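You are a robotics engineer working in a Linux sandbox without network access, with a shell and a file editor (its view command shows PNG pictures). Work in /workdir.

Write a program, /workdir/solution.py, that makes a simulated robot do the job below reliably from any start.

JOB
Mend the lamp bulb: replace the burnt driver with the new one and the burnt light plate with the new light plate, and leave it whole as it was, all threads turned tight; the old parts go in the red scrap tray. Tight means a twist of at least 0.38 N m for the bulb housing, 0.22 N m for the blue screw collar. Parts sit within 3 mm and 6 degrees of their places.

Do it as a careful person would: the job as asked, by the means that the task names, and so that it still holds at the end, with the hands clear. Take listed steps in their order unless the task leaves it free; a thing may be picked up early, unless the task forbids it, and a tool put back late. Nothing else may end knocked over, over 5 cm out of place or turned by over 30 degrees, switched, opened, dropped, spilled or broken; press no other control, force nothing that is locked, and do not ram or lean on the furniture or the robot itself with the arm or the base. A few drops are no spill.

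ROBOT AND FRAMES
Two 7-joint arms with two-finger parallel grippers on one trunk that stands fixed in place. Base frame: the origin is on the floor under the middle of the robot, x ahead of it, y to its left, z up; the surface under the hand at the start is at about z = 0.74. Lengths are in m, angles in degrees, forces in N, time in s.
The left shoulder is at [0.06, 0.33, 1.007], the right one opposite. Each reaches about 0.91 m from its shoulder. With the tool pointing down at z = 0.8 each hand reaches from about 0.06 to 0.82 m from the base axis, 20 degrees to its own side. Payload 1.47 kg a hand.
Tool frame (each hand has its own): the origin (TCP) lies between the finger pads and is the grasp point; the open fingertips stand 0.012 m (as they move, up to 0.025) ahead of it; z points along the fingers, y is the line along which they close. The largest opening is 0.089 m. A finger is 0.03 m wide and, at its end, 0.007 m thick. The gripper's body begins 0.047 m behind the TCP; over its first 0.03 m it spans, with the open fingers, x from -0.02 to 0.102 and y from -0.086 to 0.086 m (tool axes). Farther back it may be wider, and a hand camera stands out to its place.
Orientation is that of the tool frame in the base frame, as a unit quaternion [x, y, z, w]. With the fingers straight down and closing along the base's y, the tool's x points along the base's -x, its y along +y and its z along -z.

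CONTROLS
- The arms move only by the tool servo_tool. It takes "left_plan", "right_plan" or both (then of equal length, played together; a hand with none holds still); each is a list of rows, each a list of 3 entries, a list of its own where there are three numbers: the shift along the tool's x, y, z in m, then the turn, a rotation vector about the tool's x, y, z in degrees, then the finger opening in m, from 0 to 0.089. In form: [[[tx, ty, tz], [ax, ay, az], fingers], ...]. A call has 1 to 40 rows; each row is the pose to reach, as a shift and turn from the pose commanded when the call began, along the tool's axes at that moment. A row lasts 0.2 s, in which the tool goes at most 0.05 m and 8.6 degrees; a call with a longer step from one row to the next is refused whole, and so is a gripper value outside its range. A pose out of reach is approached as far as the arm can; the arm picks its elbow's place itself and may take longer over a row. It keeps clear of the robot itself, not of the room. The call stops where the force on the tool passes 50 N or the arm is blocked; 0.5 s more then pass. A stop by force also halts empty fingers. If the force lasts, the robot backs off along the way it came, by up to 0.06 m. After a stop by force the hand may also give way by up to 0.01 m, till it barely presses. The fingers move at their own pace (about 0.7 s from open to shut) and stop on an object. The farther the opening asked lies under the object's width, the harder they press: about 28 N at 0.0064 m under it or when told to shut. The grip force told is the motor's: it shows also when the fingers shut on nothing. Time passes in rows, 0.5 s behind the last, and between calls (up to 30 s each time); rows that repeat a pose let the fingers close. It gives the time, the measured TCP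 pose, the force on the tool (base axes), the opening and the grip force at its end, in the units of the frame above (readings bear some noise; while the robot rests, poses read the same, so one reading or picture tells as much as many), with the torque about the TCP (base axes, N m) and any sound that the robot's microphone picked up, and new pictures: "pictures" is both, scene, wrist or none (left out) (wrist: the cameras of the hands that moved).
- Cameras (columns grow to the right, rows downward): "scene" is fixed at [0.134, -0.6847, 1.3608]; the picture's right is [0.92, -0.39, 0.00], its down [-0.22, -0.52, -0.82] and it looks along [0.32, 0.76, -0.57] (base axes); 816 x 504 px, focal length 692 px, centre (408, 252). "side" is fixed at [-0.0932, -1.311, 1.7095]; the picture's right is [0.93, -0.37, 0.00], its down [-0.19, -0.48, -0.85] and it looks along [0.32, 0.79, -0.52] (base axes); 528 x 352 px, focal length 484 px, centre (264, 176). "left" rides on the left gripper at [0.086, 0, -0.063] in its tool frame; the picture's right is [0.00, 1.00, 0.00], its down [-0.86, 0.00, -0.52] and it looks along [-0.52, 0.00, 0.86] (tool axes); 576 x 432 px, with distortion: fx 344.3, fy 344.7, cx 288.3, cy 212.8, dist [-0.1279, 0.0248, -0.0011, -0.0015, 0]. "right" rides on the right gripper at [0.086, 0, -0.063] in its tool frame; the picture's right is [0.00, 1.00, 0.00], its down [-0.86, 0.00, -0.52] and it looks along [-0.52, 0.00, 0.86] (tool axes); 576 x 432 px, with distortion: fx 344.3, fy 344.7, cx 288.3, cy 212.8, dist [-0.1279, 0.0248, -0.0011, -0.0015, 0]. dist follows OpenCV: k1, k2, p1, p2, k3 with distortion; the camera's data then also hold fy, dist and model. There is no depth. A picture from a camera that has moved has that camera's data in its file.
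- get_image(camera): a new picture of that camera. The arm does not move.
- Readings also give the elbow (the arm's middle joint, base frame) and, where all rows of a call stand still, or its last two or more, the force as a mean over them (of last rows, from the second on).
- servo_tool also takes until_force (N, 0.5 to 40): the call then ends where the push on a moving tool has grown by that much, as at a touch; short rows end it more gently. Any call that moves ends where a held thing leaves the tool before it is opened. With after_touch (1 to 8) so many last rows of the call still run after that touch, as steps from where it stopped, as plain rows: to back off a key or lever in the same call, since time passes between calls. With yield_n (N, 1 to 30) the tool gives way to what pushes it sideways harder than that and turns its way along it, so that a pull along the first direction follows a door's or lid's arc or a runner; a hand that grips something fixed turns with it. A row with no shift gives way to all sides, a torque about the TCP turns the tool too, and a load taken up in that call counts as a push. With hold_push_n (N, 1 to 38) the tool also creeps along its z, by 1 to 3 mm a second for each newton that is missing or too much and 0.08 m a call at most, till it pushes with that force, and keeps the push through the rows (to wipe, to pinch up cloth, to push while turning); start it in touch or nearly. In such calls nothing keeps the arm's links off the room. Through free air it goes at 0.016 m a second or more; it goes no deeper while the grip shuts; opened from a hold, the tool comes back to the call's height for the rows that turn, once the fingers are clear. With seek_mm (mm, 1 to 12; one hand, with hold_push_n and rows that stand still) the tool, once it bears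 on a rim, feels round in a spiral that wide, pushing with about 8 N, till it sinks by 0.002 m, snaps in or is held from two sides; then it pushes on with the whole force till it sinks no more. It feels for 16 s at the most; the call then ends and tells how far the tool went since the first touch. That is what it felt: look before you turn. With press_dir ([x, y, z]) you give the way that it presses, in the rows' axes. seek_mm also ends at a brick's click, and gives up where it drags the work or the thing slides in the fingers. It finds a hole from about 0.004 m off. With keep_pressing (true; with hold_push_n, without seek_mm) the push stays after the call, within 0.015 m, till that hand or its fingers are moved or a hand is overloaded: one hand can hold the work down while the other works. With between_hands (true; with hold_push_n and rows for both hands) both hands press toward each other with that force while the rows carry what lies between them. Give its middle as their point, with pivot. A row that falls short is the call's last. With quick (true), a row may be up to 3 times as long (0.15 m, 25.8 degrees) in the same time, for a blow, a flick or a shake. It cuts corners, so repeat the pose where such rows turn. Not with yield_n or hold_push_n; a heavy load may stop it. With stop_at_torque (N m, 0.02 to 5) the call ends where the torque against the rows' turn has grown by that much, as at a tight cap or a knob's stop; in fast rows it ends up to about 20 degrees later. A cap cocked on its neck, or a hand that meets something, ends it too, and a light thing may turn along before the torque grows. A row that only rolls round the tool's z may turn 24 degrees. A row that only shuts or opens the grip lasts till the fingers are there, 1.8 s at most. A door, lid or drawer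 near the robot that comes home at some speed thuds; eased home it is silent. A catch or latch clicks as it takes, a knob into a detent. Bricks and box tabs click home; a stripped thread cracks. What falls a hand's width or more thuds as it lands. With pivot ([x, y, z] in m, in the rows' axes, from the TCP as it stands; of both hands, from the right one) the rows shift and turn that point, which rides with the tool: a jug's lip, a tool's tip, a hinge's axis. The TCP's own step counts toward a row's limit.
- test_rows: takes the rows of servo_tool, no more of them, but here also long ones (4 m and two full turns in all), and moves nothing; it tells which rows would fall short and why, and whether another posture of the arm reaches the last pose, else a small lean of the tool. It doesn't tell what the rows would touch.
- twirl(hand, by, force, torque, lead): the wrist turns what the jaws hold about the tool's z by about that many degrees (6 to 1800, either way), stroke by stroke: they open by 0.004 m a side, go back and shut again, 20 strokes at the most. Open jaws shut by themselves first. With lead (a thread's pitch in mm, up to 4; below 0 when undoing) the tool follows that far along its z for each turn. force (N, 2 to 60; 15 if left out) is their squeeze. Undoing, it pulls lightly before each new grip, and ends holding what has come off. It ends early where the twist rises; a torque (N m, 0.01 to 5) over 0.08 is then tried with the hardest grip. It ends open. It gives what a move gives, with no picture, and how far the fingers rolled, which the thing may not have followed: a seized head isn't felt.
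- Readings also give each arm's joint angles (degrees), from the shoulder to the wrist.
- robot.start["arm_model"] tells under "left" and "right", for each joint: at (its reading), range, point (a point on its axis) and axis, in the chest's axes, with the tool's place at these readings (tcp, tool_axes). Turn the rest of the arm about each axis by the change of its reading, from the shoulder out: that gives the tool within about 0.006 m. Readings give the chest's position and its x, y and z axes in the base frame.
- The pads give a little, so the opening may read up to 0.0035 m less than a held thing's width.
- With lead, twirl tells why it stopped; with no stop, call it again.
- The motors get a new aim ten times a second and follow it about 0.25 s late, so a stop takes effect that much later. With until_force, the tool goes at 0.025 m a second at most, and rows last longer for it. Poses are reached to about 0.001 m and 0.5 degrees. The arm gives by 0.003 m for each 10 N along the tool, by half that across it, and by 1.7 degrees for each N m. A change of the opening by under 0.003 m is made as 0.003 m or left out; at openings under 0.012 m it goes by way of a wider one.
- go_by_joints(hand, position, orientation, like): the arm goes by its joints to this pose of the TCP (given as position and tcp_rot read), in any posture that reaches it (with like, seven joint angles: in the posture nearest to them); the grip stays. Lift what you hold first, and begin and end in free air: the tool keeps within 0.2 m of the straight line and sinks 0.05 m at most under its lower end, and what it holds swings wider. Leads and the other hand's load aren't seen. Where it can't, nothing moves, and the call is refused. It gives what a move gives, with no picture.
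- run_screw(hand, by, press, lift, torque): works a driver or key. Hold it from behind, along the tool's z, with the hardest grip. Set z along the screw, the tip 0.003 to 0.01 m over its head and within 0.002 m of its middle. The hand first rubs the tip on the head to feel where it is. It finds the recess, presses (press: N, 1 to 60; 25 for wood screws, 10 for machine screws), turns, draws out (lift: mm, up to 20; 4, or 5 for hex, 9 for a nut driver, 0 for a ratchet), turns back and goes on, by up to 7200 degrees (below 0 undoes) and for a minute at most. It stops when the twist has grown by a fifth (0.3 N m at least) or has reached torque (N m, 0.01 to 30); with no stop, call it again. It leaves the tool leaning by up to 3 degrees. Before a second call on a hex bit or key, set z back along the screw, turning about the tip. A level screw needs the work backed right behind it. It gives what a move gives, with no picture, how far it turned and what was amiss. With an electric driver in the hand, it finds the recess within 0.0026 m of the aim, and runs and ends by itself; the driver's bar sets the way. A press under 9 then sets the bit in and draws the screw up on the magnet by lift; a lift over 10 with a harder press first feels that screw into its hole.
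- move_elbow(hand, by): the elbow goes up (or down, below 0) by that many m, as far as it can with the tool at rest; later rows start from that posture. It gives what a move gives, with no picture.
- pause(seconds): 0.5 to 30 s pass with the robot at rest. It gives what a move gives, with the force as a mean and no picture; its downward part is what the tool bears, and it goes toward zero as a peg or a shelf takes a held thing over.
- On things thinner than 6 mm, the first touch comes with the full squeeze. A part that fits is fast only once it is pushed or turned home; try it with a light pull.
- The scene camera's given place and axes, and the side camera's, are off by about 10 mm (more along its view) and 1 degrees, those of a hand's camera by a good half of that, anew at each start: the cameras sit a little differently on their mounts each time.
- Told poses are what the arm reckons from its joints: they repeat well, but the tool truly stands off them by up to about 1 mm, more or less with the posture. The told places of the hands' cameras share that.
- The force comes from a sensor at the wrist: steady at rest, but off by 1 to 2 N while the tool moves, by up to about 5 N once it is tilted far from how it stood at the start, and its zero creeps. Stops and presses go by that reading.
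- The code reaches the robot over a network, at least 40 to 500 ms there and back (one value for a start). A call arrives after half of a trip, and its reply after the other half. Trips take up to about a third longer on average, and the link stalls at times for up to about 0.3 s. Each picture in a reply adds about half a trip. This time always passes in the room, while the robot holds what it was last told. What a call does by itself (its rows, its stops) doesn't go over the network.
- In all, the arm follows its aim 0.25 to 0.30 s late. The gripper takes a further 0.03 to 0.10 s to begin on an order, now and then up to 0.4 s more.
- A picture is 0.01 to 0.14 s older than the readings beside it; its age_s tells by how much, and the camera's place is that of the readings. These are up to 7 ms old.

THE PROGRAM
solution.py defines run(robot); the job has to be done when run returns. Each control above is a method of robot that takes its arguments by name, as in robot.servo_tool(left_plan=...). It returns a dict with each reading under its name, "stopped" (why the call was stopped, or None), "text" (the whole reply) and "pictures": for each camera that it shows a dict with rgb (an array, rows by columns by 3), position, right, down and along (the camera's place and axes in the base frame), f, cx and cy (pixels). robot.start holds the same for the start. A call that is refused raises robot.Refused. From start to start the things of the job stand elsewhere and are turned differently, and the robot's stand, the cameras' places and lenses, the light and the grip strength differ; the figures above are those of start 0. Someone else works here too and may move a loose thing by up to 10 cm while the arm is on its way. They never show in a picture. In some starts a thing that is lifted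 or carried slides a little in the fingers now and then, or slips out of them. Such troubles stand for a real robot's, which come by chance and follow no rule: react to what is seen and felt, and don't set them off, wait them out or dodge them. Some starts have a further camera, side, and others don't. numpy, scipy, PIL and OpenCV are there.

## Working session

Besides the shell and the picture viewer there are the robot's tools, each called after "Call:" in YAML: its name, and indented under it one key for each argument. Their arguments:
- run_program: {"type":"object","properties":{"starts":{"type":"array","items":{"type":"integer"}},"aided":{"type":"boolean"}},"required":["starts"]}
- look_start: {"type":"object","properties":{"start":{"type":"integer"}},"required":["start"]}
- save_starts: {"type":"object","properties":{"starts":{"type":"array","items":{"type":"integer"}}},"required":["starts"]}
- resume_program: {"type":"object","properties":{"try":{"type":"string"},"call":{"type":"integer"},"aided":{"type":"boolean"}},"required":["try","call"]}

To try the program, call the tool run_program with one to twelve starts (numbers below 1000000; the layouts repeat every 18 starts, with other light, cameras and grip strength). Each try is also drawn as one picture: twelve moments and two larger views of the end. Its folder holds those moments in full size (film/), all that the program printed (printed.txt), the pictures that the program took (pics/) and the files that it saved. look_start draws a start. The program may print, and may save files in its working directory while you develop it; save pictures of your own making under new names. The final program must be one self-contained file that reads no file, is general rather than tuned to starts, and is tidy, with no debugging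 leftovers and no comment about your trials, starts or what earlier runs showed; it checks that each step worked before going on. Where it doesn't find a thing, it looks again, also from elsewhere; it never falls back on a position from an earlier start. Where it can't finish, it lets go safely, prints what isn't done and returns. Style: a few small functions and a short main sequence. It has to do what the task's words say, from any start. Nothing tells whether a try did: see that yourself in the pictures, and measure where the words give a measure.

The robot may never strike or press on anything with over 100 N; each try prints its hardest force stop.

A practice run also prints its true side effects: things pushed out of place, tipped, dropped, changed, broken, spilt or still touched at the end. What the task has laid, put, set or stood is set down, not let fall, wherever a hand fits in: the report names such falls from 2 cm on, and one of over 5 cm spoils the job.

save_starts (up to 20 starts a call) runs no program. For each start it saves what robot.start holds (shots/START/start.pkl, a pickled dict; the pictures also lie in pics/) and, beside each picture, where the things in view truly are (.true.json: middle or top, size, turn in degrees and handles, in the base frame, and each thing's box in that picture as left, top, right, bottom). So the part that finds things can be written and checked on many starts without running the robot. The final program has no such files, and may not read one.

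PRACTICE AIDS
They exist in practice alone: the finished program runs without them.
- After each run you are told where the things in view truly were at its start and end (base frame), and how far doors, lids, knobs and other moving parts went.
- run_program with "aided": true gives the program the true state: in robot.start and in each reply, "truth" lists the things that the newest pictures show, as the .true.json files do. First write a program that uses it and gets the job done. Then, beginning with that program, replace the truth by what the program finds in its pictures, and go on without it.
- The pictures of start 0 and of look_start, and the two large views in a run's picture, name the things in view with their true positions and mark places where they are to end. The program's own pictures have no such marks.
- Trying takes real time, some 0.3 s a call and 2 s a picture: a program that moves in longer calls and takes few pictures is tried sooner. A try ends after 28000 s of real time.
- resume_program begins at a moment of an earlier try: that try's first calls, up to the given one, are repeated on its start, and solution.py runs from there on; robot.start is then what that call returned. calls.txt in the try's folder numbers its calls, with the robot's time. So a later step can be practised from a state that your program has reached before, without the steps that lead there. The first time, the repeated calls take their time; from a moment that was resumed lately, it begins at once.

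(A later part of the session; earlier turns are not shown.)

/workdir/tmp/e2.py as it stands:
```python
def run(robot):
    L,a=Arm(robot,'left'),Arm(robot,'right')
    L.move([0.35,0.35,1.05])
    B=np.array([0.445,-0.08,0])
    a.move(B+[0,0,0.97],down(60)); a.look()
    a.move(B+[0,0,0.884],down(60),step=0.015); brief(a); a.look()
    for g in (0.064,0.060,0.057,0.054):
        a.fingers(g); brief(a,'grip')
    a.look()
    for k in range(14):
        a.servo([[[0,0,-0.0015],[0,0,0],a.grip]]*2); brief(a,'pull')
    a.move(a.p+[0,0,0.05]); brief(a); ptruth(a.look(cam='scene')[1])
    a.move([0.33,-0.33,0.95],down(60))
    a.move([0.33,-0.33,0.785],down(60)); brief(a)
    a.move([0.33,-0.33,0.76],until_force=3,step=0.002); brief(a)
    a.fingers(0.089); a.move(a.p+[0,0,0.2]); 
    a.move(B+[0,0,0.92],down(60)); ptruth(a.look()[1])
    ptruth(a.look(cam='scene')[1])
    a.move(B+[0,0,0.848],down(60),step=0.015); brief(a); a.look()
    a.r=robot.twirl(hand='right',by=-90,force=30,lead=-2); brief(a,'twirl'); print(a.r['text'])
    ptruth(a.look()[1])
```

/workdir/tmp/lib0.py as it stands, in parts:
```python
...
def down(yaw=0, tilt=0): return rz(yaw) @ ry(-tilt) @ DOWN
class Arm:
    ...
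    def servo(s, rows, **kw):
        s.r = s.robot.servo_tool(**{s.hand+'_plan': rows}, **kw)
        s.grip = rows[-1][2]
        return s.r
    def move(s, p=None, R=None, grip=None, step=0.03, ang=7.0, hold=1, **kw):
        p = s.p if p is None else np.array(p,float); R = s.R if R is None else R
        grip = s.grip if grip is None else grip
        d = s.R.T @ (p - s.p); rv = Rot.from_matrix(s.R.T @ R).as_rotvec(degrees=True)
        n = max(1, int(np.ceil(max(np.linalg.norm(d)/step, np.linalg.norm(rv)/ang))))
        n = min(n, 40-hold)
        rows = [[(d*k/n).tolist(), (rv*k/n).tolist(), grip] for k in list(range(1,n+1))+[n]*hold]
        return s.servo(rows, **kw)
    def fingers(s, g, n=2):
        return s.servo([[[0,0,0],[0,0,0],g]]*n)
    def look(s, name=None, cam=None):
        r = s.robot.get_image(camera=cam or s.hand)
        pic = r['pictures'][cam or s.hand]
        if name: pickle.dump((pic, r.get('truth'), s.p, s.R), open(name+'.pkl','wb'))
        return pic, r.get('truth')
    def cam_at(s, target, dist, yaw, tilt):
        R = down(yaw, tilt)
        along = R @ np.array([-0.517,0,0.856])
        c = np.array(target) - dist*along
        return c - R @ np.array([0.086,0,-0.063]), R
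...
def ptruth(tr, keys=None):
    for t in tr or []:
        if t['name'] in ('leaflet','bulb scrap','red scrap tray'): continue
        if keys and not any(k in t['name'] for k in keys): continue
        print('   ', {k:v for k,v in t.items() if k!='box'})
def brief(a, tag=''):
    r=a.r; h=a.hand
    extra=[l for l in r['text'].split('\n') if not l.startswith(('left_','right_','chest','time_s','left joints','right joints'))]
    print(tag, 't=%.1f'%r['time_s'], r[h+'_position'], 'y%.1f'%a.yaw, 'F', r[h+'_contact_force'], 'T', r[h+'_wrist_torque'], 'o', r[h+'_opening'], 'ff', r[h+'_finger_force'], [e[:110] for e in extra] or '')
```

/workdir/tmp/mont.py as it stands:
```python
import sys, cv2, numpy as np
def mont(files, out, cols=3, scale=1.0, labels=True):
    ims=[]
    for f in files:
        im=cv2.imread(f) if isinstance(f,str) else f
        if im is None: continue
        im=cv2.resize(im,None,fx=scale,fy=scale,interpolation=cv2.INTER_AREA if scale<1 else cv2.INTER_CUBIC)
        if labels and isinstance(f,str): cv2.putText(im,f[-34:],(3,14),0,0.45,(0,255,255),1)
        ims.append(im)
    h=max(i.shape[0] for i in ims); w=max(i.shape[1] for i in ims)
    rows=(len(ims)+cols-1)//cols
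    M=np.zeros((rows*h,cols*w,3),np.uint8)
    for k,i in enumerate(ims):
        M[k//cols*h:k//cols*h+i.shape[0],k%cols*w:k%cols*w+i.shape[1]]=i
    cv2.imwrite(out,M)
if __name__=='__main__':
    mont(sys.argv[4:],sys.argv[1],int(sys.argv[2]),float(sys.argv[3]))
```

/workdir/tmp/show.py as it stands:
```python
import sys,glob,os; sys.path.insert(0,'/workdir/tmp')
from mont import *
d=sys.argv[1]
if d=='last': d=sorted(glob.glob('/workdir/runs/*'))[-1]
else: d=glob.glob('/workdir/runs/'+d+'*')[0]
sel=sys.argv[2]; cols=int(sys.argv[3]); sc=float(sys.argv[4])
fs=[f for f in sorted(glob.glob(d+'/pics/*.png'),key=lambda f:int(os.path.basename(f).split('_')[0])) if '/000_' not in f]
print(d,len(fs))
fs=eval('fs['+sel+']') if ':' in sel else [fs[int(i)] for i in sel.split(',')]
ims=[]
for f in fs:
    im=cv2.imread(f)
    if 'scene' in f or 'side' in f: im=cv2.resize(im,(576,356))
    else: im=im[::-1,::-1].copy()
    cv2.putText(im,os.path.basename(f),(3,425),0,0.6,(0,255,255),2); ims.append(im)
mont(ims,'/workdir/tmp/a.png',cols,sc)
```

View /workdir/tmp/a.png

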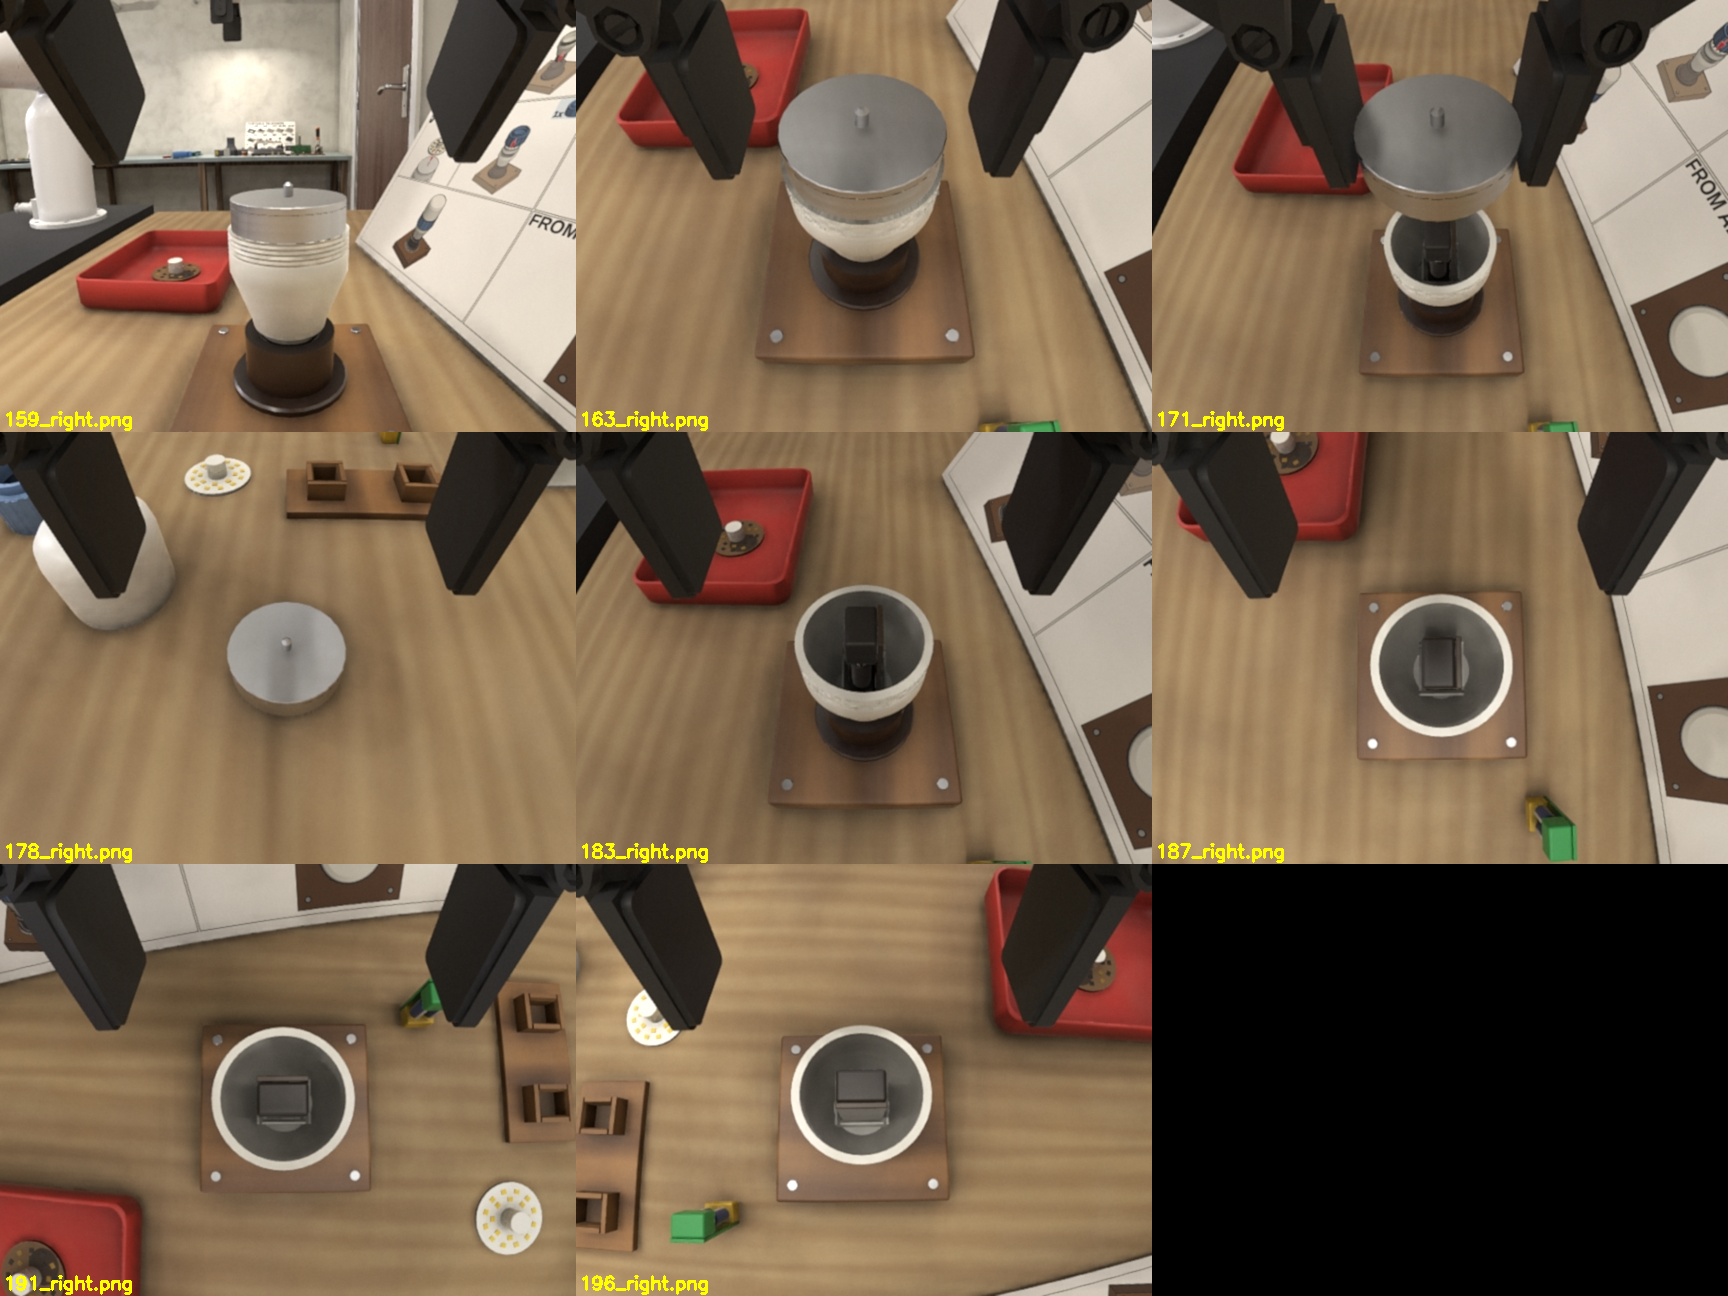

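```bash
cd /workdir; tail -1 runs/006_start0/calls.txt; cat > tmp/e5.py <<'E'
def run(robot):
    L,a=Arm(robot,'left'),Arm(robot,'right')
    B=np.array([0.445,-0.08,0])
    a.move(B+[0,0,0.88],down(90),grip=0.026); a.move(B+[0,0,0.853],down(90),step=0.01); a.look()
    a.fingers(0.007); brief(a,'grip')
    for k in range(6):
        a.servo([[[0,0,-0.002],[0,0,0],a.grip]]*2); brief(a,'pull')
    a.move(a.p+[0,0,0.05]); ptruth(a.look()[1],['burnt d'])
    a.move([0.33,0.045,0.92]); a.move([0.33,0.045,0.82]); a.move([0.33,0.045,0.78],until_force=2,step=0.002); brief(a)
    a.fingers(0.04); a.move(a.p+[0,0,0.12]); a.fingers(0.089)
    for yaw,tilt,d in [(90,-31,0.13),(90,-10,0.14)]:
        p,R=a.cam_at([0.445,-0.08,0.81],d,yaw,tilt)
        a.move([*p[:2],0.95],R); a.move(p,R); ptruth(a.look()[1],['burnt d']); a.move(a.p+[0,0,0.04])
    D=np.array([0.504,-0.166,0])
    a.move(D+[0,0,0.93],down(92),grip=0.04); a.move(D+[0,0,0.84]); a.look(); a.move(D+[0,0,0.801],step=0.01); a.look()
    a.fingers(0.007); brief(a,'grip')
    a.move(D+[0,0,0.92]); a.move(B+[0,0,0.92],down(90)); ptruth(a.look()[1],['new d'])
    a.move(B+[0,0,0.88]); a.look()
    a.move(B+[0,0,0.85],until_force=3,step=0.002); brief(a,'touch'); ptruth(a.look()[1],['new d'])
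    for k in range(4):
        a.servo([[[0,0,0.0015],[0,0,0],a.grip]]*2); brief(a,'push')
    ptruth(a.look()[1],['new d'])
E
cat tmp/lib0.py tmp/e5.py > solution.py
```

```text
162 268.8 s servo_tool
```

Call:
resume_program:
  try: "006_start0"
  call: 162
  aided: true

```text
start 0: the program ran to its end; ended at 333 s after 44 calls; force stops 0; side effects: bulb driver is still touched; picture: runs/007_start0/film.png
truly, at the start (base frame, m): new driver middle [0.504, -0.166, 0.765], turned -88.0 degrees; new light plate middle [0.371, -0.225, 0.747], turned -137.0 degrees; bulb housing middle [0.445, -0.08, 0.798], turned -90.0 degrees; blue screw collar middle [0.445, -0.08, 0.842], turned -90.0 degrees; white diffuser middle [0.445, -0.08, 0.877], turned -90.0 degrees; bulb scrap top [0.334, 0.086, 0.744], turned -93.0 degrees; red scrap tray middle [0.334, 0.086, 0.754], turned -93.0 degrees; leaflet middle [0.653, -0.01, 0.873], turned -81.0 degrees
truly, at the end (base frame, m): new driver middle [0.446, -0.08, 0.817], turned -90.0 degrees; cooling cup middle [0.42, -0.38, 0.751], turned -90.0 degrees; new light plate middle [0.371, -0.225, 0.747], turned -137.0 degrees; bulb housing middle [0.445, -0.08, 0.798], turned -90.0 degrees; blue screw collar middle [0.251, -0.25, 0.756], turned -144.0 degrees; white diffuser middle [0.331, -0.33, 0.764], turned -90.0 degrees; burnt driver middle [0.33, 0.045, 0.769], turned -90.0 degrees; burnt light plate middle [0.334, 0.086, 0.751], turned -90.0 degrees; bulb scrap top [0.334, 0.086, 0.744], turned -93.0 degrees; leaflet middle [0.653, -0.01, 0.873], turned -81.0 degrees; red scrap tray middle [0.334, 0.086, 0.754], turned -93.0 degrees
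grip t=275.0 [0.4443, -0.08, 0.8528] y90.2 F [0.1, 0.3, 0.0] T [-0.06, 0.02, -0.01] o 0.014 ff 28.2 
pull t=276.2 [0.4445, -0.08, 0.8551] y90.2 F [0.1, 0.3, -0.3] T [-0.05, 0.01, -0.01] o 0.014 ff 28.0 
pull t=277.5 [0.4444, -0.0799, 0.857] y90.2 F [0.0, 0.2, -0.4] T [-0.03, 0.0, 0.0] o 0.014 ff 27.6 
pull t=278.7 [0.4444, -0.0798, 0.8588] y90.2 F [0.1, 0.1, -0.4] T [-0.01, 0.01, 0.0] o 0.014 ff 28.0 
pull t=280.0 [0.4442, -0.0799, 0.8609] y90.2 F [0.2, 0.2, -0.4] T [-0.03, 0.03, 0.0] o 0.014 ff 28.2 
pull t=281.2 [0.4444, -0.0798, 0.8627] y90.2 F [0.1, 0.4, -0.4] T [-0.06, 0.01, -0.01] o 0.014 ff 28.0 
pull t=282.5 [0.4444, -0.0801, 0.8651] y90.2 F [0.1, 0.1, -0.4] T [-0.01, 0.01, -0.01] o 0.014 ff 28.5 
    {'name': 'burnt driver', 'centre': [0.445, -0.079, 0.879], 'size': [0.018, 0.014, 0.05], 'yaw': -90.0, 'tilt': 0, 'foot_top_z': [0.854, 0.904]}
 t=291.3 [0.3301, 0.0446, 0.8047] y90.0 F [0.2, -0.1, 0.7] T [-0.05, 0.03, 0.0] o 0.014 ff 27.7 ['stopped in row 10 (right hand): the force on the tool changed by as much as was asked; the commanded pose now ']
grip t=316.6 [0.5047, -0.1654, 0.8014] y91.9 F [0.2, 0.1, -0.2] T [-0.03, 0.03, 0.0] o 0.014 ff 27.9 
    {'name': 'new driver', 'centre': [0.444, -0.081, 0.884], 'size': [0.018, 0.014, 0.05], 'yaw': -90.0, 'tilt': 1, 'foot_top_z': [0.859, 0.909]}
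touch t=326.6 [0.4452, -0.0795, 0.8534] y90.2 F [0.1, 0.4, 0.4] T [0.0, 0.02, -0.01] o 0.014 ff 27.7 ['stopped in row 16 (right hand): the force on the tool changed by as much as was asked; the commanded pose now ']
    {'name': 'new driver', 'centre': [0.445, -0.08, 0.817], 'size': [0.018, 0.014, 0.05], 'yaw': -90.0, 'tilt': 1, 'foot_top_z': [0.792, 0.843]}
push t=328.3 [0.4453, -0.0795, 0.8534] y90.2 F [-0.6, -0.1, 2.4] T [-0.02, 0.05, -0.01] o 0.014 ff 28.0 
push t=329.6 [0.4459, -0.0796, 0.8536] y90.2 F [-2.1, -0.7, 6.9] T [-0.02, 0.12, 0.01] o 0.014 ff 27.6 
push t=330.8 [0.446, -0.0794, 0.8536] y90.2 F [-2.2, -1.6, 9.1] T [-0.04, 0.11, 0.0] o 0.014 ff 28.0 
push t=332.1 [0.4461, -0.0795, 0.8535] y90.2 F [-3.3, -1.2, 13.3] T [-0.03, 0.13, -0.02] o 0.014 ff 28.2 
    {'name': 'new driver', 'centre': [0.446, -0.08, 0.817], 'size': [0.018, 0.014, 0.05], 'yaw': -90.0, 'tilt': 1, 'foot_top_z': [0.792, 0.842]}
```

```bash
cd /workdir; python3 tmp/show.py last 0,1,2,3,4,5,6,7,9 3 1.0; head -8 $(ls -d runs/* | tail -1)/printed.txt | cut -c1-150
```

```text
/workdir/runs/007_start0 10
grip t=275.0 [0.4443, -0.08, 0.8528] y90.2 F [0.1, 0.3, 0.0] T [-0.06, 0.02, -0.01] o 0.014 ff 28.2 
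pull t=276.2 [0.4445, -0.08, 0.8551] y90.2 F [0.1, 0.3, -0.3] T [-0.05, 0.01, -0.01] o 0.014 ff 28.0 
pull t=277.5 [0.4444, -0.0799, 0.857] y90.2 F [0.0, 0.2, -0.4] T [-0.03, 0.0, 0.0] o 0.014 ff 27.6 
pull t=278.7 [0.4444, -0.0798, 0.8588] y90.2 F [0.1, 0.1, -0.4] T [-0.01, 0.01, 0.0] o 0.014 ff 28.0 
pull t=280.0 [0.4442, -0.0799, 0.8609] y90.2 F [0.2, 0.2, -0.4] T [-0.03, 0.03, 0.0] o 0.014 ff 28.2 
pull t=281.2 [0.4444, -0.0798, 0.8627] y90.2 F [0.1, 0.4, -0.4] T [-0.06, 0.01, -0.01] o 0.014 ff 28.0 
pull t=282.5 [0.4444, -0.0801, 0.8651] y90.2 F [0.1, 0.1, -0.4] T [-0.01, 0.01, -0.01] o 0.014 ff 28.5 
    {'name': 'burnt driver', 'centre': [0.445, -0.079, 0.879], 'size': [0.018, 0.014, 0.05], 'yaw': -90.0, 'tilt': 0, 'foot_top_z': [0.854, 0.904]}
```

View /workdir/tmp/a.png

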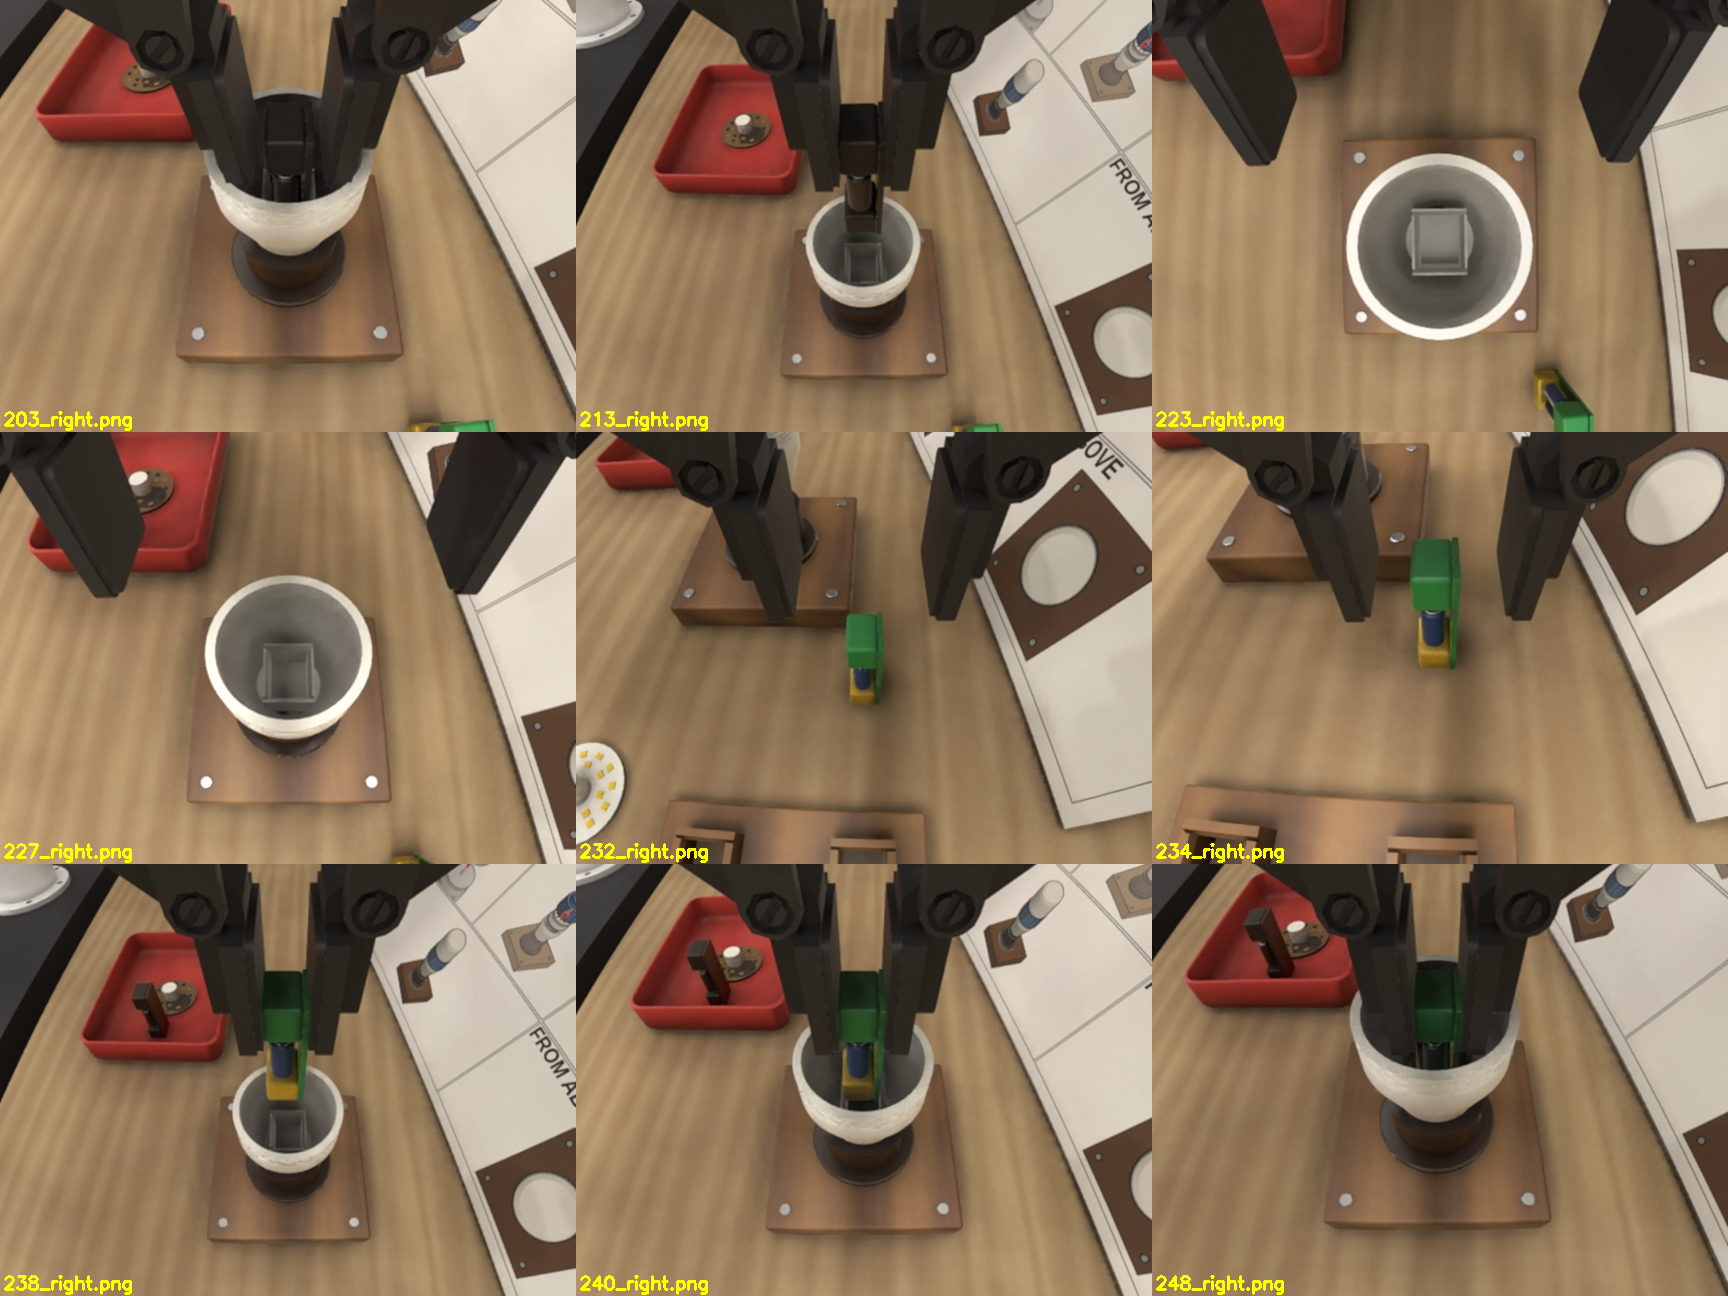

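```bash
cd /workdir; tail -8 runs/007_start0/calls.txt; cat >> tmp/lib0.py <<'E'
def roll(a, deg, dz=0, per=15, hold=1, **kw):
    n=int(np.ceil(abs(deg)/per))
    return a.servo([[[0,0,dz*k/n],[0,0,deg*k/n],a.grip] for k in list(range(1,n+1))+[n]*hold], **kw)
E
cat > tmp/e6.py <<'E'
def run(robot):
    L,a=Arm(robot,'left'),Arm(robot,'right')
    B=np.array([0.445,-0.08,0])
    a.fingers(0.02); a.move(B+[0,0,0.88]); a.fingers(0.07)
    a.move(B+[0,0,0.844],down(90),step=0.01); a.fingers(0.04); brief(a,'grip housing')
    for k in range(6):
        roll(a,0.5,hold=2); brief(a,'tw')
    ptruth(a.look()[1],['hous','new d'])
    a.fingers(0.07); a.move(B+[0,0,0.9],down(90))
    C=np.array([0.42,-0.38,0])
    a.move(C+[0,0,0.9]); a.move(C+[0,0,0.769],step=0.02); a.fingers(0.044); a.move(C+[0,0,0.9]); a.move(B+[0,0,0.9]);
    a.move(B+[0,0,0.87]); a.move(B+[0,0,0.85],until_force=3,step=0.002); brief(a,'cup'); ptruth(a.look()[1],['cup'])
    a.fingers(0.06); a.move(B+[0,0,0.9],grip=0.04)
    C=np.array([0.371,-0.225,0])
    a.move(C+[0,0,0.9]); a.move(C+[0,0,0.769],step=0.02); a.fingers(0.008); a.move(C+[0,0,0.9]); a.move(B+[0,0,0.9]);
    a.move(B+[0,0,0.89]); a.move(B+[0,0,0.87],until_force=3,step=0.002); brief(a,'plate'); ptruth(a.look()[1],['new l'])
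    a.fingers(0.03); a.move(B+[0,0,0.92],grip=0.08)
    C=np.array([0.251,-0.25,0])
    a.move(C+[0,0,0.92],down(200),ang=8); a.move(C+[0,0,0.765],step=0.02); a.fingers(0.052); a.move(C+[0,0,0.92]); a.move(B+[0,0,0.92]);
    a.move(B+[0,0,0.89]); a.move(B+[0,0,0.85],until_force=3,step=0.002); brief(a,'collar'); ptruth(a.look()[1],['collar'])
    for i in range(9):
        roll(a,180,dz=0.001,per=10,stop_at_torque=0.1); brief(a,'turn')
        if a.r['stopped']: break
        a.fingers(0.07); roll(a,-180,per=22); a.fingers(0.052)
    ptruth(a.look()[1],['collar'])
E
cat tmp/lib0.py tmp/e6.py > solution.py
```

```text
199 322.5 s get_image
200 326.6 s servo_tool
201 326.9 s get_image
202 328.3 s servo_tool
203 329.6 s servo_tool
204 330.8 s servo_tool
205 332.1 s servo_tool
206 332.4 s get_image
```

Call:
resume_program:
  try: "007_start0"
  call: 201
  aided: true

```text
start 0: the program ran to its end; ended at 506 s after 79 calls; force stops 0; side effects: bulb collar is still touched; picture: runs/008_start0/film.png
truly, at the start (base frame, m): new driver middle [0.504, -0.166, 0.765], turned -88.0 degrees; new light plate middle [0.371, -0.225, 0.747], turned -137.0 degrees; bulb housing middle [0.445, -0.08, 0.798], turned -90.0 degrees; blue screw collar middle [0.445, -0.08, 0.842], turned -90.0 degrees; white diffuser middle [0.445, -0.08, 0.877], turned -90.0 degrees; bulb scrap top [0.334, 0.086, 0.744], turned -93.0 degrees; red scrap tray middle [0.334, 0.086, 0.754], turned -93.0 degrees; leaflet middle [0.653, -0.01, 0.873], turned -81.0 degrees
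truly, at the end (base frame, m): new driver middle [0.445, -0.08, 0.817], turned -91.0 degrees; cooling cup middle [0.445, -0.08, 0.856], turned 57.0 degrees; new light plate middle [0.446, -0.081, 0.849], turned 9.0 degrees; bulb housing middle [0.445, -0.08, 0.798], turned -90.0 degrees; blue screw collar middle [0.444, -0.08, 0.854], turned 35.0 degrees; white diffuser middle [0.331, -0.33, 0.764], turned -90.0 degrees; burnt driver middle [0.33, 0.045, 0.769], turned -90.0 degrees; burnt light plate middle [0.334, 0.086, 0.751], turned -90.0 degrees; bulb scrap top [0.334, 0.086, 0.744], turned -93.0 degrees; leaflet middle [0.653, -0.01, 0.873], turned -81.0 degrees; red scrap tray middle [0.334, 0.086, 0.754], turned -93.0 degrees
 o 0.0521 ff 27.9 
    {'name': 'new driver', 'centre': [0.445, -0.08, 0.817], 'size': [0.018, 0.014, 0.05], 'yaw': -90.0, 'tilt': 0, 'foot_top_z': [0.792, 0.842]}
    {'name': 'bulb housing', 'centre': [0.445, -0.08, 0.798], 'size': [0.052, 0.052, 0.072], 'yaw': -90.0, 'tilt': 0, 'foot_top_z': [0.762, 0.834]}
cup t=363.9 [0.4449, -0.08, 0.8598] y90.0 F [-0.1, 0.2, 0.4] T [-0.02, 0.04, 0.0] o 0.0487 ff 16.0 ['stopped in row 8 (right hand): the force on the tool changed by as much as was asked; the commanded pose now l']
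    {'name': 'cooling cup', 'centre': [0.445, -0.08, 0.842], 'size': [0.049, 0.049, 0.023], 'yaw': -90.0, 'tilt': 0, 'foot_top_z': [0.83, 0.853]}
plate t=382.2 [0.4452, -0.0805, 0.8742] y90.1 F [-0.1, 0.1, 0.2] T [-0.03, 0.0, 0.0] o 0.0487 ff 27.3 ['stopped in row 11 (right hand): the force on the tool changed by as much as was asked; the commanded pose now ']
    {'name': 'new light plate', 'centre': [0.444, -0.08, 0.849], 'size': [0.047, 0.045, 0.014], 'yaw': -138.0, 'tilt': 0, 'foot_top_z': [0.842, 0.856]}
collar t=405.0 [0.4451, -0.0797, 0.8629] y-159.9 F [-0.1, 0.2, 0.5] T [-0.04, -0.02, -0.02] o 0.0588 ff 27.5 ['stopped in row 16 (right hand): the force on the tool changed by as much as was asked; the commanded pose now ']
    {'name': 'blue screw collar', 'centre': [0.445, -0.08, 0.854], 'size': [0.059, 0.058, 0.033], 'yaw': -144.0, 'tilt': 0, 'foot_top_z': [0.837, 0.871]}
turn t=410.5 [0.4446, -0.0792, 0.863] y20.1 F [0.4, 0.9, 2.5] T [0.03, -0.04, -0.02] o 0.0588 ff 27.0 
turn t=421.5 [0.4452, -0.0793, 0.8621] y20.0 F [-0.5, 0.2, 2.7] T [0.0, -0.04, 0.0] o 0.0588 ff 26.9 
turn t=432.8 [0.445, -0.0797, 0.8608] y19.9 F [-0.9, -0.3, 2.7] T [-0.03, 0.03, -0.01] o 0.0588 ff 27.6 
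turn t=443.9 [0.445, -0.0793, 0.8601] y20.1 F [-0.4, 0.1, 2.8] T [0.02, 0.0, -0.01] o 0.0588 ff 27.0 
turn t=455.0 [0.445, -0.0797, 0.859] y20.0 F [0.3, 0.8, 2.3] T [0.0, -0.05, -0.01] o 0.0588 ff 27.6 
turn t=466.0 [0.4451, -0.0798, 0.8581] y20.0 F [0.0, 0.4, 2.7] T [-0.07, -0.04, 0.0] o 0.0588 ff 27.0 
turn t=477.1 [0.4449, -0.0788, 0.8566] y20.1 F [0.0, 0.8, 2.3] T [-0.01, -0.03, -0.02] o 0.0588 ff 26.8 
turn t=488.0 [0.4452, -0.0793, 0.8563] y20.2 F [0.4, 0.3, 2.4] T [-0.04, -0.03, 0.0] o 0.0588 ff 27.7 
turn t=499.2 [0.4452, -0.0797, 0.8548] y20.0 F [0.0, 0.9, 2.4] T [-0.03, -0.03, -0.01] o 0.0588 ff 27.4 
    {'name': 'blue screw collar', 'centre': [0.444, -0.08, 0.854], 'size': [0.059, 0.058, 0.033], 'yaw': 35.0, 'tilt': 0, 'foot_top_z': [0.838, 0.871]}
```

```bash
cd /workdir; python3 tmp/show.py last -5: 3 0.8; head -12 $(ls -d runs/* | tail -1)/printed.txt | cut -c1-150;  tail -1 $(ls -d runs/* | tail -1)/calls.txt
```

```text
/workdir/runs/008_start0 6
grip housing t=334.7 [0.4451, -0.0804, 0.8442] y90.2 F [1.0, 0.4, 0.3] T [-0.05, 0.04, 0.0] o 0.0521 ff 28.2 
tw t=336.2 [0.4452, -0.0804, 0.8442] y90.2 F [0.8, 0.2, 0.0] T [-0.05, 0.04, 0.26] o 0.0521 ff 27.9 
tw t=337.6 [0.4452, -0.0804, 0.8442] y90.2 F [0.7, -0.2, -0.2] T [-0.06, 0.04, 0.58] o 0.0521 ff 27.9 
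tw t=339.1 [0.4452, -0.0802, 0.8442] y89.6 F [0.6, 0.6, -0.1] T [-0.06, 0.01, 0.6] o 0.0521 ff 27.8 
tw t=340.5 [0.4452, -0.0802, 0.8442] y89.0 F [0.6, 0.0, -0.1] T [-0.06, 0.03, 0.57] o 0.0521 ff 28.0 
tw t=342.0 [0.4452, -0.08, 0.8442] y88.5 F [0.6, 0.3, -0.3] T [-0.02, 0.02, 0.57] o 0.0521 ff 28.2 
tw t=343.4 [0.4452, -0.08, 0.8442] y87.9 F [0.6, -0.2, -0.2] T [-0.03, 0.03, 0.55] o 0.0521 ff 27.9 
    {'name': 'new driver', 'centre': [0.445, -0.08, 0.817], 'size': [0.018, 0.014, 0.05], 'yaw': -90.0, 'tilt': 0, 'foot_top_z': [0.792, 0.842]}
    {'name': 'bulb housing', 'centre': [0.445, -0.08, 0.798], 'size': [0.052, 0.052, 0.072], 'yaw': -90.0, 'tilt': 0, 'foot_top_z': [0.762, 0.834]}
cup t=363.9 [0.4449, -0.08, 0.8598] y90.0 F [-0.1, 0.2, 0.4] T [-0.02, 0.04, 0.0] o 0.0487 ff 16.0 ['stopped in row 8 (right hand): the force on the t
    {'name': 'cooling cup', 'centre': [0.445, -0.08, 0.842], 'size': [0.049, 0.049, 0.023], 'yaw': -90.0, 'tilt': 0, 'foot_top_z': [0.83, 0.853]}
plate t=382.2 [0.4452, -0.0805, 0.8742] y90.1 F [-0.1, 0.1, 0.2] T [-0.03, 0.0, 0.0] o 0.0487 ff 27.3 ['stopped in row 11 (right hand): the force on t
280 505.7 s get_image
```

View /workdir/tmp/a.png

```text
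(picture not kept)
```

```bash
cd /workdir; grep " 36[345]\." runs/008_start0/calls.txt; python3 - <<'E'
s=open('tmp/e6.py').read()
i=s.index("    a.fingers(0.02)"); j=s.index("    a.fingers(0.06)")
s=s[:i]+s[j:]
s=s.replace("a.move(B+[0,0,0.9],grip=0.04)","a.move(B+[0,0,0.9]); a.fingers(0.04)").replace("a.move(B+[0,0,0.92],grip=0.08)","a.move(B+[0,0,0.92]); a.fingers(0.08)")
s=s.replace("a.fingers(0.03); a.move","a.fingers(0.03); a.look(); a.move")
s+='''
    for k in range(14):
        roll(a,2,hold=2); brief(a,'tw')
'''
open('tmp/e7.py','w').write(s)
E
cat tmp/lib0.py tmp/e7.py > solution.py
```

```text
222 363.9 s servo_tool
223 364.2 s get_image
224 365.8 s servo_tool
```

Call:
resume_program:
  try: "008_start0"
  call: 223
  aided: true

```text
start 0: the program ran to its end; ended at 496 s after 59 calls; force stops 0; side effects: bulb collar is still touched; picture: runs/009_start0/film.png
truly, at the start (base frame, m): new driver middle [0.504, -0.166, 0.765], turned -88.0 degrees; new light plate middle [0.371, -0.225, 0.747], turned -137.0 degrees; bulb housing middle [0.445, -0.08, 0.798], turned -90.0 degrees; blue screw collar middle [0.445, -0.08, 0.842], turned -90.0 degrees; white diffuser middle [0.445, -0.08, 0.877], turned -90.0 degrees; bulb scrap top [0.334, 0.086, 0.744], turned -93.0 degrees; red scrap tray middle [0.334, 0.086, 0.754], turned -93.0 degrees; leaflet middle [0.653, -0.01, 0.873], turned -81.0 degrees
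truly, at the end (base frame, m): cooling cup middle [0.445, -0.08, 0.842], turned -90.0 degrees; new light plate middle [0.445, -0.08, 0.854], turned -142.0 degrees; bulb housing middle [0.445, -0.08, 0.798], turned -90.0 degrees; blue screw collar middle [0.445, -0.08, 0.842], turned -158.0 degrees; white diffuser middle [0.331, -0.33, 0.764], turned -90.0 degrees; burnt driver middle [0.33, 0.045, 0.769], turned -90.0 degrees; burnt light plate middle [0.334, 0.086, 0.751], turned -90.0 degrees; bulb scrap top [0.334, 0.086, 0.744], turned -93.0 degrees; leaflet middle [0.653, -0.01, 0.873], turned -81.0 degrees; red scrap tray middle [0.334, 0.086, 0.754], turned -93.0 degrees
 commanded pose now ']
    {'name': 'blue screw collar', 'centre': [0.445, -0.08, 0.848], 'size': [0.059, 0.058, 0.033], 'yaw': -144.0, 'tilt': 0, 'foot_top_z': [0.832, 0.865]}
turn t=414.2 [0.4454, -0.0798, 0.856] y20.1 F [0.0, -0.1, -0.2] T [-0.01, -0.01, -0.02] o 0.0588 ff 27.5 
turn t=426.3 [0.4453, -0.0798, 0.8554] y20.0 F [-0.8, 0.1, 0.1] T [-0.04, -0.06, -0.03] o 0.0588 ff 27.2 
turn t=438.8 [0.445, -0.08, 0.8542] y19.9 F [-3.3, 0.4, -0.1] T [-0.03, -0.03, 0.03] o 0.0588 ff 26.9 
turn t=451.3 [0.445, -0.08, 0.8531] y20.0 F [-3.1, 0.4, 0.0] T [-0.05, -0.03, 0.04] o 0.0588 ff 27.3 
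turn t=463.1 [0.4448, -0.0799, 0.8522] y20.0 F [-2.9, 0.5, 0.0] T [-0.07, -0.04, 0.02] o 0.0588 ff 28.0 
turn t=475.0 [0.4447, -0.0803, 0.8516] y33.5 F [-0.8, 0.2, 0.2] T [-0.02, -0.02, -0.1] o 0.0588 ff 27.2 ['stopped in row 18 (right hand): the torque grew by the amount asked; the commanded pose is now the measured on']
    {'name': 'blue screw collar', 'centre': [0.445, -0.08, 0.842], 'size': [0.059, 0.058, 0.033], 'yaw': -131.0, 'tilt': 0, 'foot_top_z': [0.826, 0.859]}
tw t=476.9 [0.4446, -0.0803, 0.8516] y32.0 F [-0.2, 0.2, 0.0] T [-0.02, -0.04, 0.07] o 0.0588 ff 27.1 
tw t=478.4 [0.4446, -0.0802, 0.8516] y30.0 F [-0.2, 0.3, -0.2] T [-0.04, -0.02, 0.05] o 0.0588 ff 27.1 
tw t=479.8 [0.4446, -0.0802, 0.8515] y27.8 F [-0.3, -0.1, 0.0] T [-0.03, -0.01, 0.08] o 0.0588 ff 27.6 
tw t=481.3 [0.4446, -0.0802, 0.8515] y26.0 F [0.0, 0.0, 0.0] T [0.0, 0.0, 0.08] o 0.0588 ff 26.9 
tw t=482.8 [0.4446, -0.0802, 0.8515] y24.0 F [0.0, 0.0, -0.2] T [-0.01, 0.0, 0.08] o 0.0588 ff 27.1 
tw t=484.2 [0.4446, -0.0802, 0.8515] y22.1 F [-0.1, 0.2, -0.1] T [-0.04, -0.01, 0.08] o 0.0588 ff 27.3 
tw t=485.7 [0.4446, -0.0801, 0.8515] y20.2 F [-0.2, 0.2, -0.1] T [-0.04, -0.03, 0.09] o 0.0588 ff 27.3 
tw t=487.1 [0.4446, -0.0801, 0.8515] y18.1 F [0.0, 0.0, -0.2] T [-0.02, 0.01, 0.13] o 0.0588 ff 27.4 
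tw t=488.6 [0.4446, -0.0801, 0.8515] y16.1 F [0.0, 0.0, -0.1] T [-0.01, -0.03, 0.12] o 0.0588 ff 26.7 
tw t=490.0 [0.4446, -0.0801, 0.8515] y14.3 F [0.2, 0.2, -0.3] T [-0.06, 0.01, 0.19] o 0.0588 ff 27.0 
tw t=491.4 [0.4446, -0.0801, 0.8515] y12.3 F [0.0, -0.1, -0.2] T [-0.02, -0.02, 0.2] o 0.0588 ff 27.7 
tw t=492.9 [0.4445, -0.08, 0.8515] y10.3 F [0.2, 0.1, -0.2] T [-0.02, 0.02, 0.22] o 0.0588 ff 27.7 
tw t=494.4 [0.4445, -0.08, 0.8514] y8.4 F [0.2, 0.2, -0.2] T [-0.05, 0.02, 0.22] o 0.0588 ff 26.8 
tw t=495.8 [0.4445, -0.08, 0.8514] y6.4 F [-0.1, -0.3, -0.2] T [0.01, -0.03, 0.26] o 0.0588 ff 26.5
```

```bash
cd /workdir; python3 tmp/show.py last -4: 4 0.7; head -12 $(ls -d runs/* | tail -1)/printed.txt | cut -c1-150;  tail -16 $(ls -d runs/* | tail -1)/calls.txt | head -3
```

```text
/workdir/runs/009_start0 5
plate t=383.4 [0.445, -0.0805, 0.8759] y90.0 F [0.2, 0.0, 0.5] T [-0.02, -0.01, -0.01] o 0.014 ff 23.0 ['stopped in row 10 (right hand): the force on 
    {'name': 'new light plate', 'centre': [0.445, -0.08, 0.854], 'size': [0.047, 0.045, 0.014], 'yaw': -137.0, 'tilt': 0, 'foot_top_z': [0.847, 0.861]
collar t=409.0 [0.445, -0.0799, 0.857] y-159.8 F [0.0, 0.4, 0.4] T [0.03, 0.05, 0.0] o 0.0588 ff 27.5 ['stopped in row 19 (right hand): the force on t
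    {'name': 'blue screw collar', 'centre': [0.445, -0.08, 0.848], 'size': [0.059, 0.058, 0.033], 'yaw': -144.0, 'tilt': 0, 'foot_top_z': [0.832, 0.86
turn t=414.2 [0.4454, -0.0798, 0.856] y20.1 F [0.0, -0.1, -0.2] T [-0.01, -0.01, -0.02] o 0.0588 ff 27.5 
turn t=426.3 [0.4453, -0.0798, 0.8554] y20.0 F [-0.8, 0.1, 0.1] T [-0.04, -0.06, -0.03] o 0.0588 ff 27.2 
turn t=438.8 [0.445, -0.08, 0.8542] y19.9 F [-3.3, 0.4, -0.1] T [-0.03, -0.03, 0.03] o 0.0588 ff 26.9 
turn t=451.3 [0.445, -0.08, 0.8531] y20.0 F [-3.1, 0.4, 0.0] T [-0.05, -0.03, 0.04] o 0.0588 ff 27.3 
turn t=463.1 [0.4448, -0.0799, 0.8522] y20.0 F [-2.9, 0.5, 0.0] T [-0.07, -0.04, 0.02] o 0.0588 ff 28.0 
turn t=475.0 [0.4447, -0.0803, 0.8516] y33.5 F [-0.8, 0.2, 0.2] T [-0.02, -0.02, -0.1] o 0.0588 ff 27.2 ['stopped in row 18 (right hand): the torque g
    {'name': 'blue screw collar', 'centre': [0.445, -0.08, 0.842], 'size': [0.059, 0.058, 0.033], 'yaw': -131.0, 'tilt': 0, 'foot_top_z': [0.826, 0.85
tw t=476.9 [0.4446, -0.0803, 0.8516] y32.0 F [-0.2, 0.2, 0.0] T [-0.02, -0.04, 0.07] o 0.0588 ff 27.1 
267 475.0 s servo_tool
268 475.3 s get_image
269 476.9 s servo_tool
```

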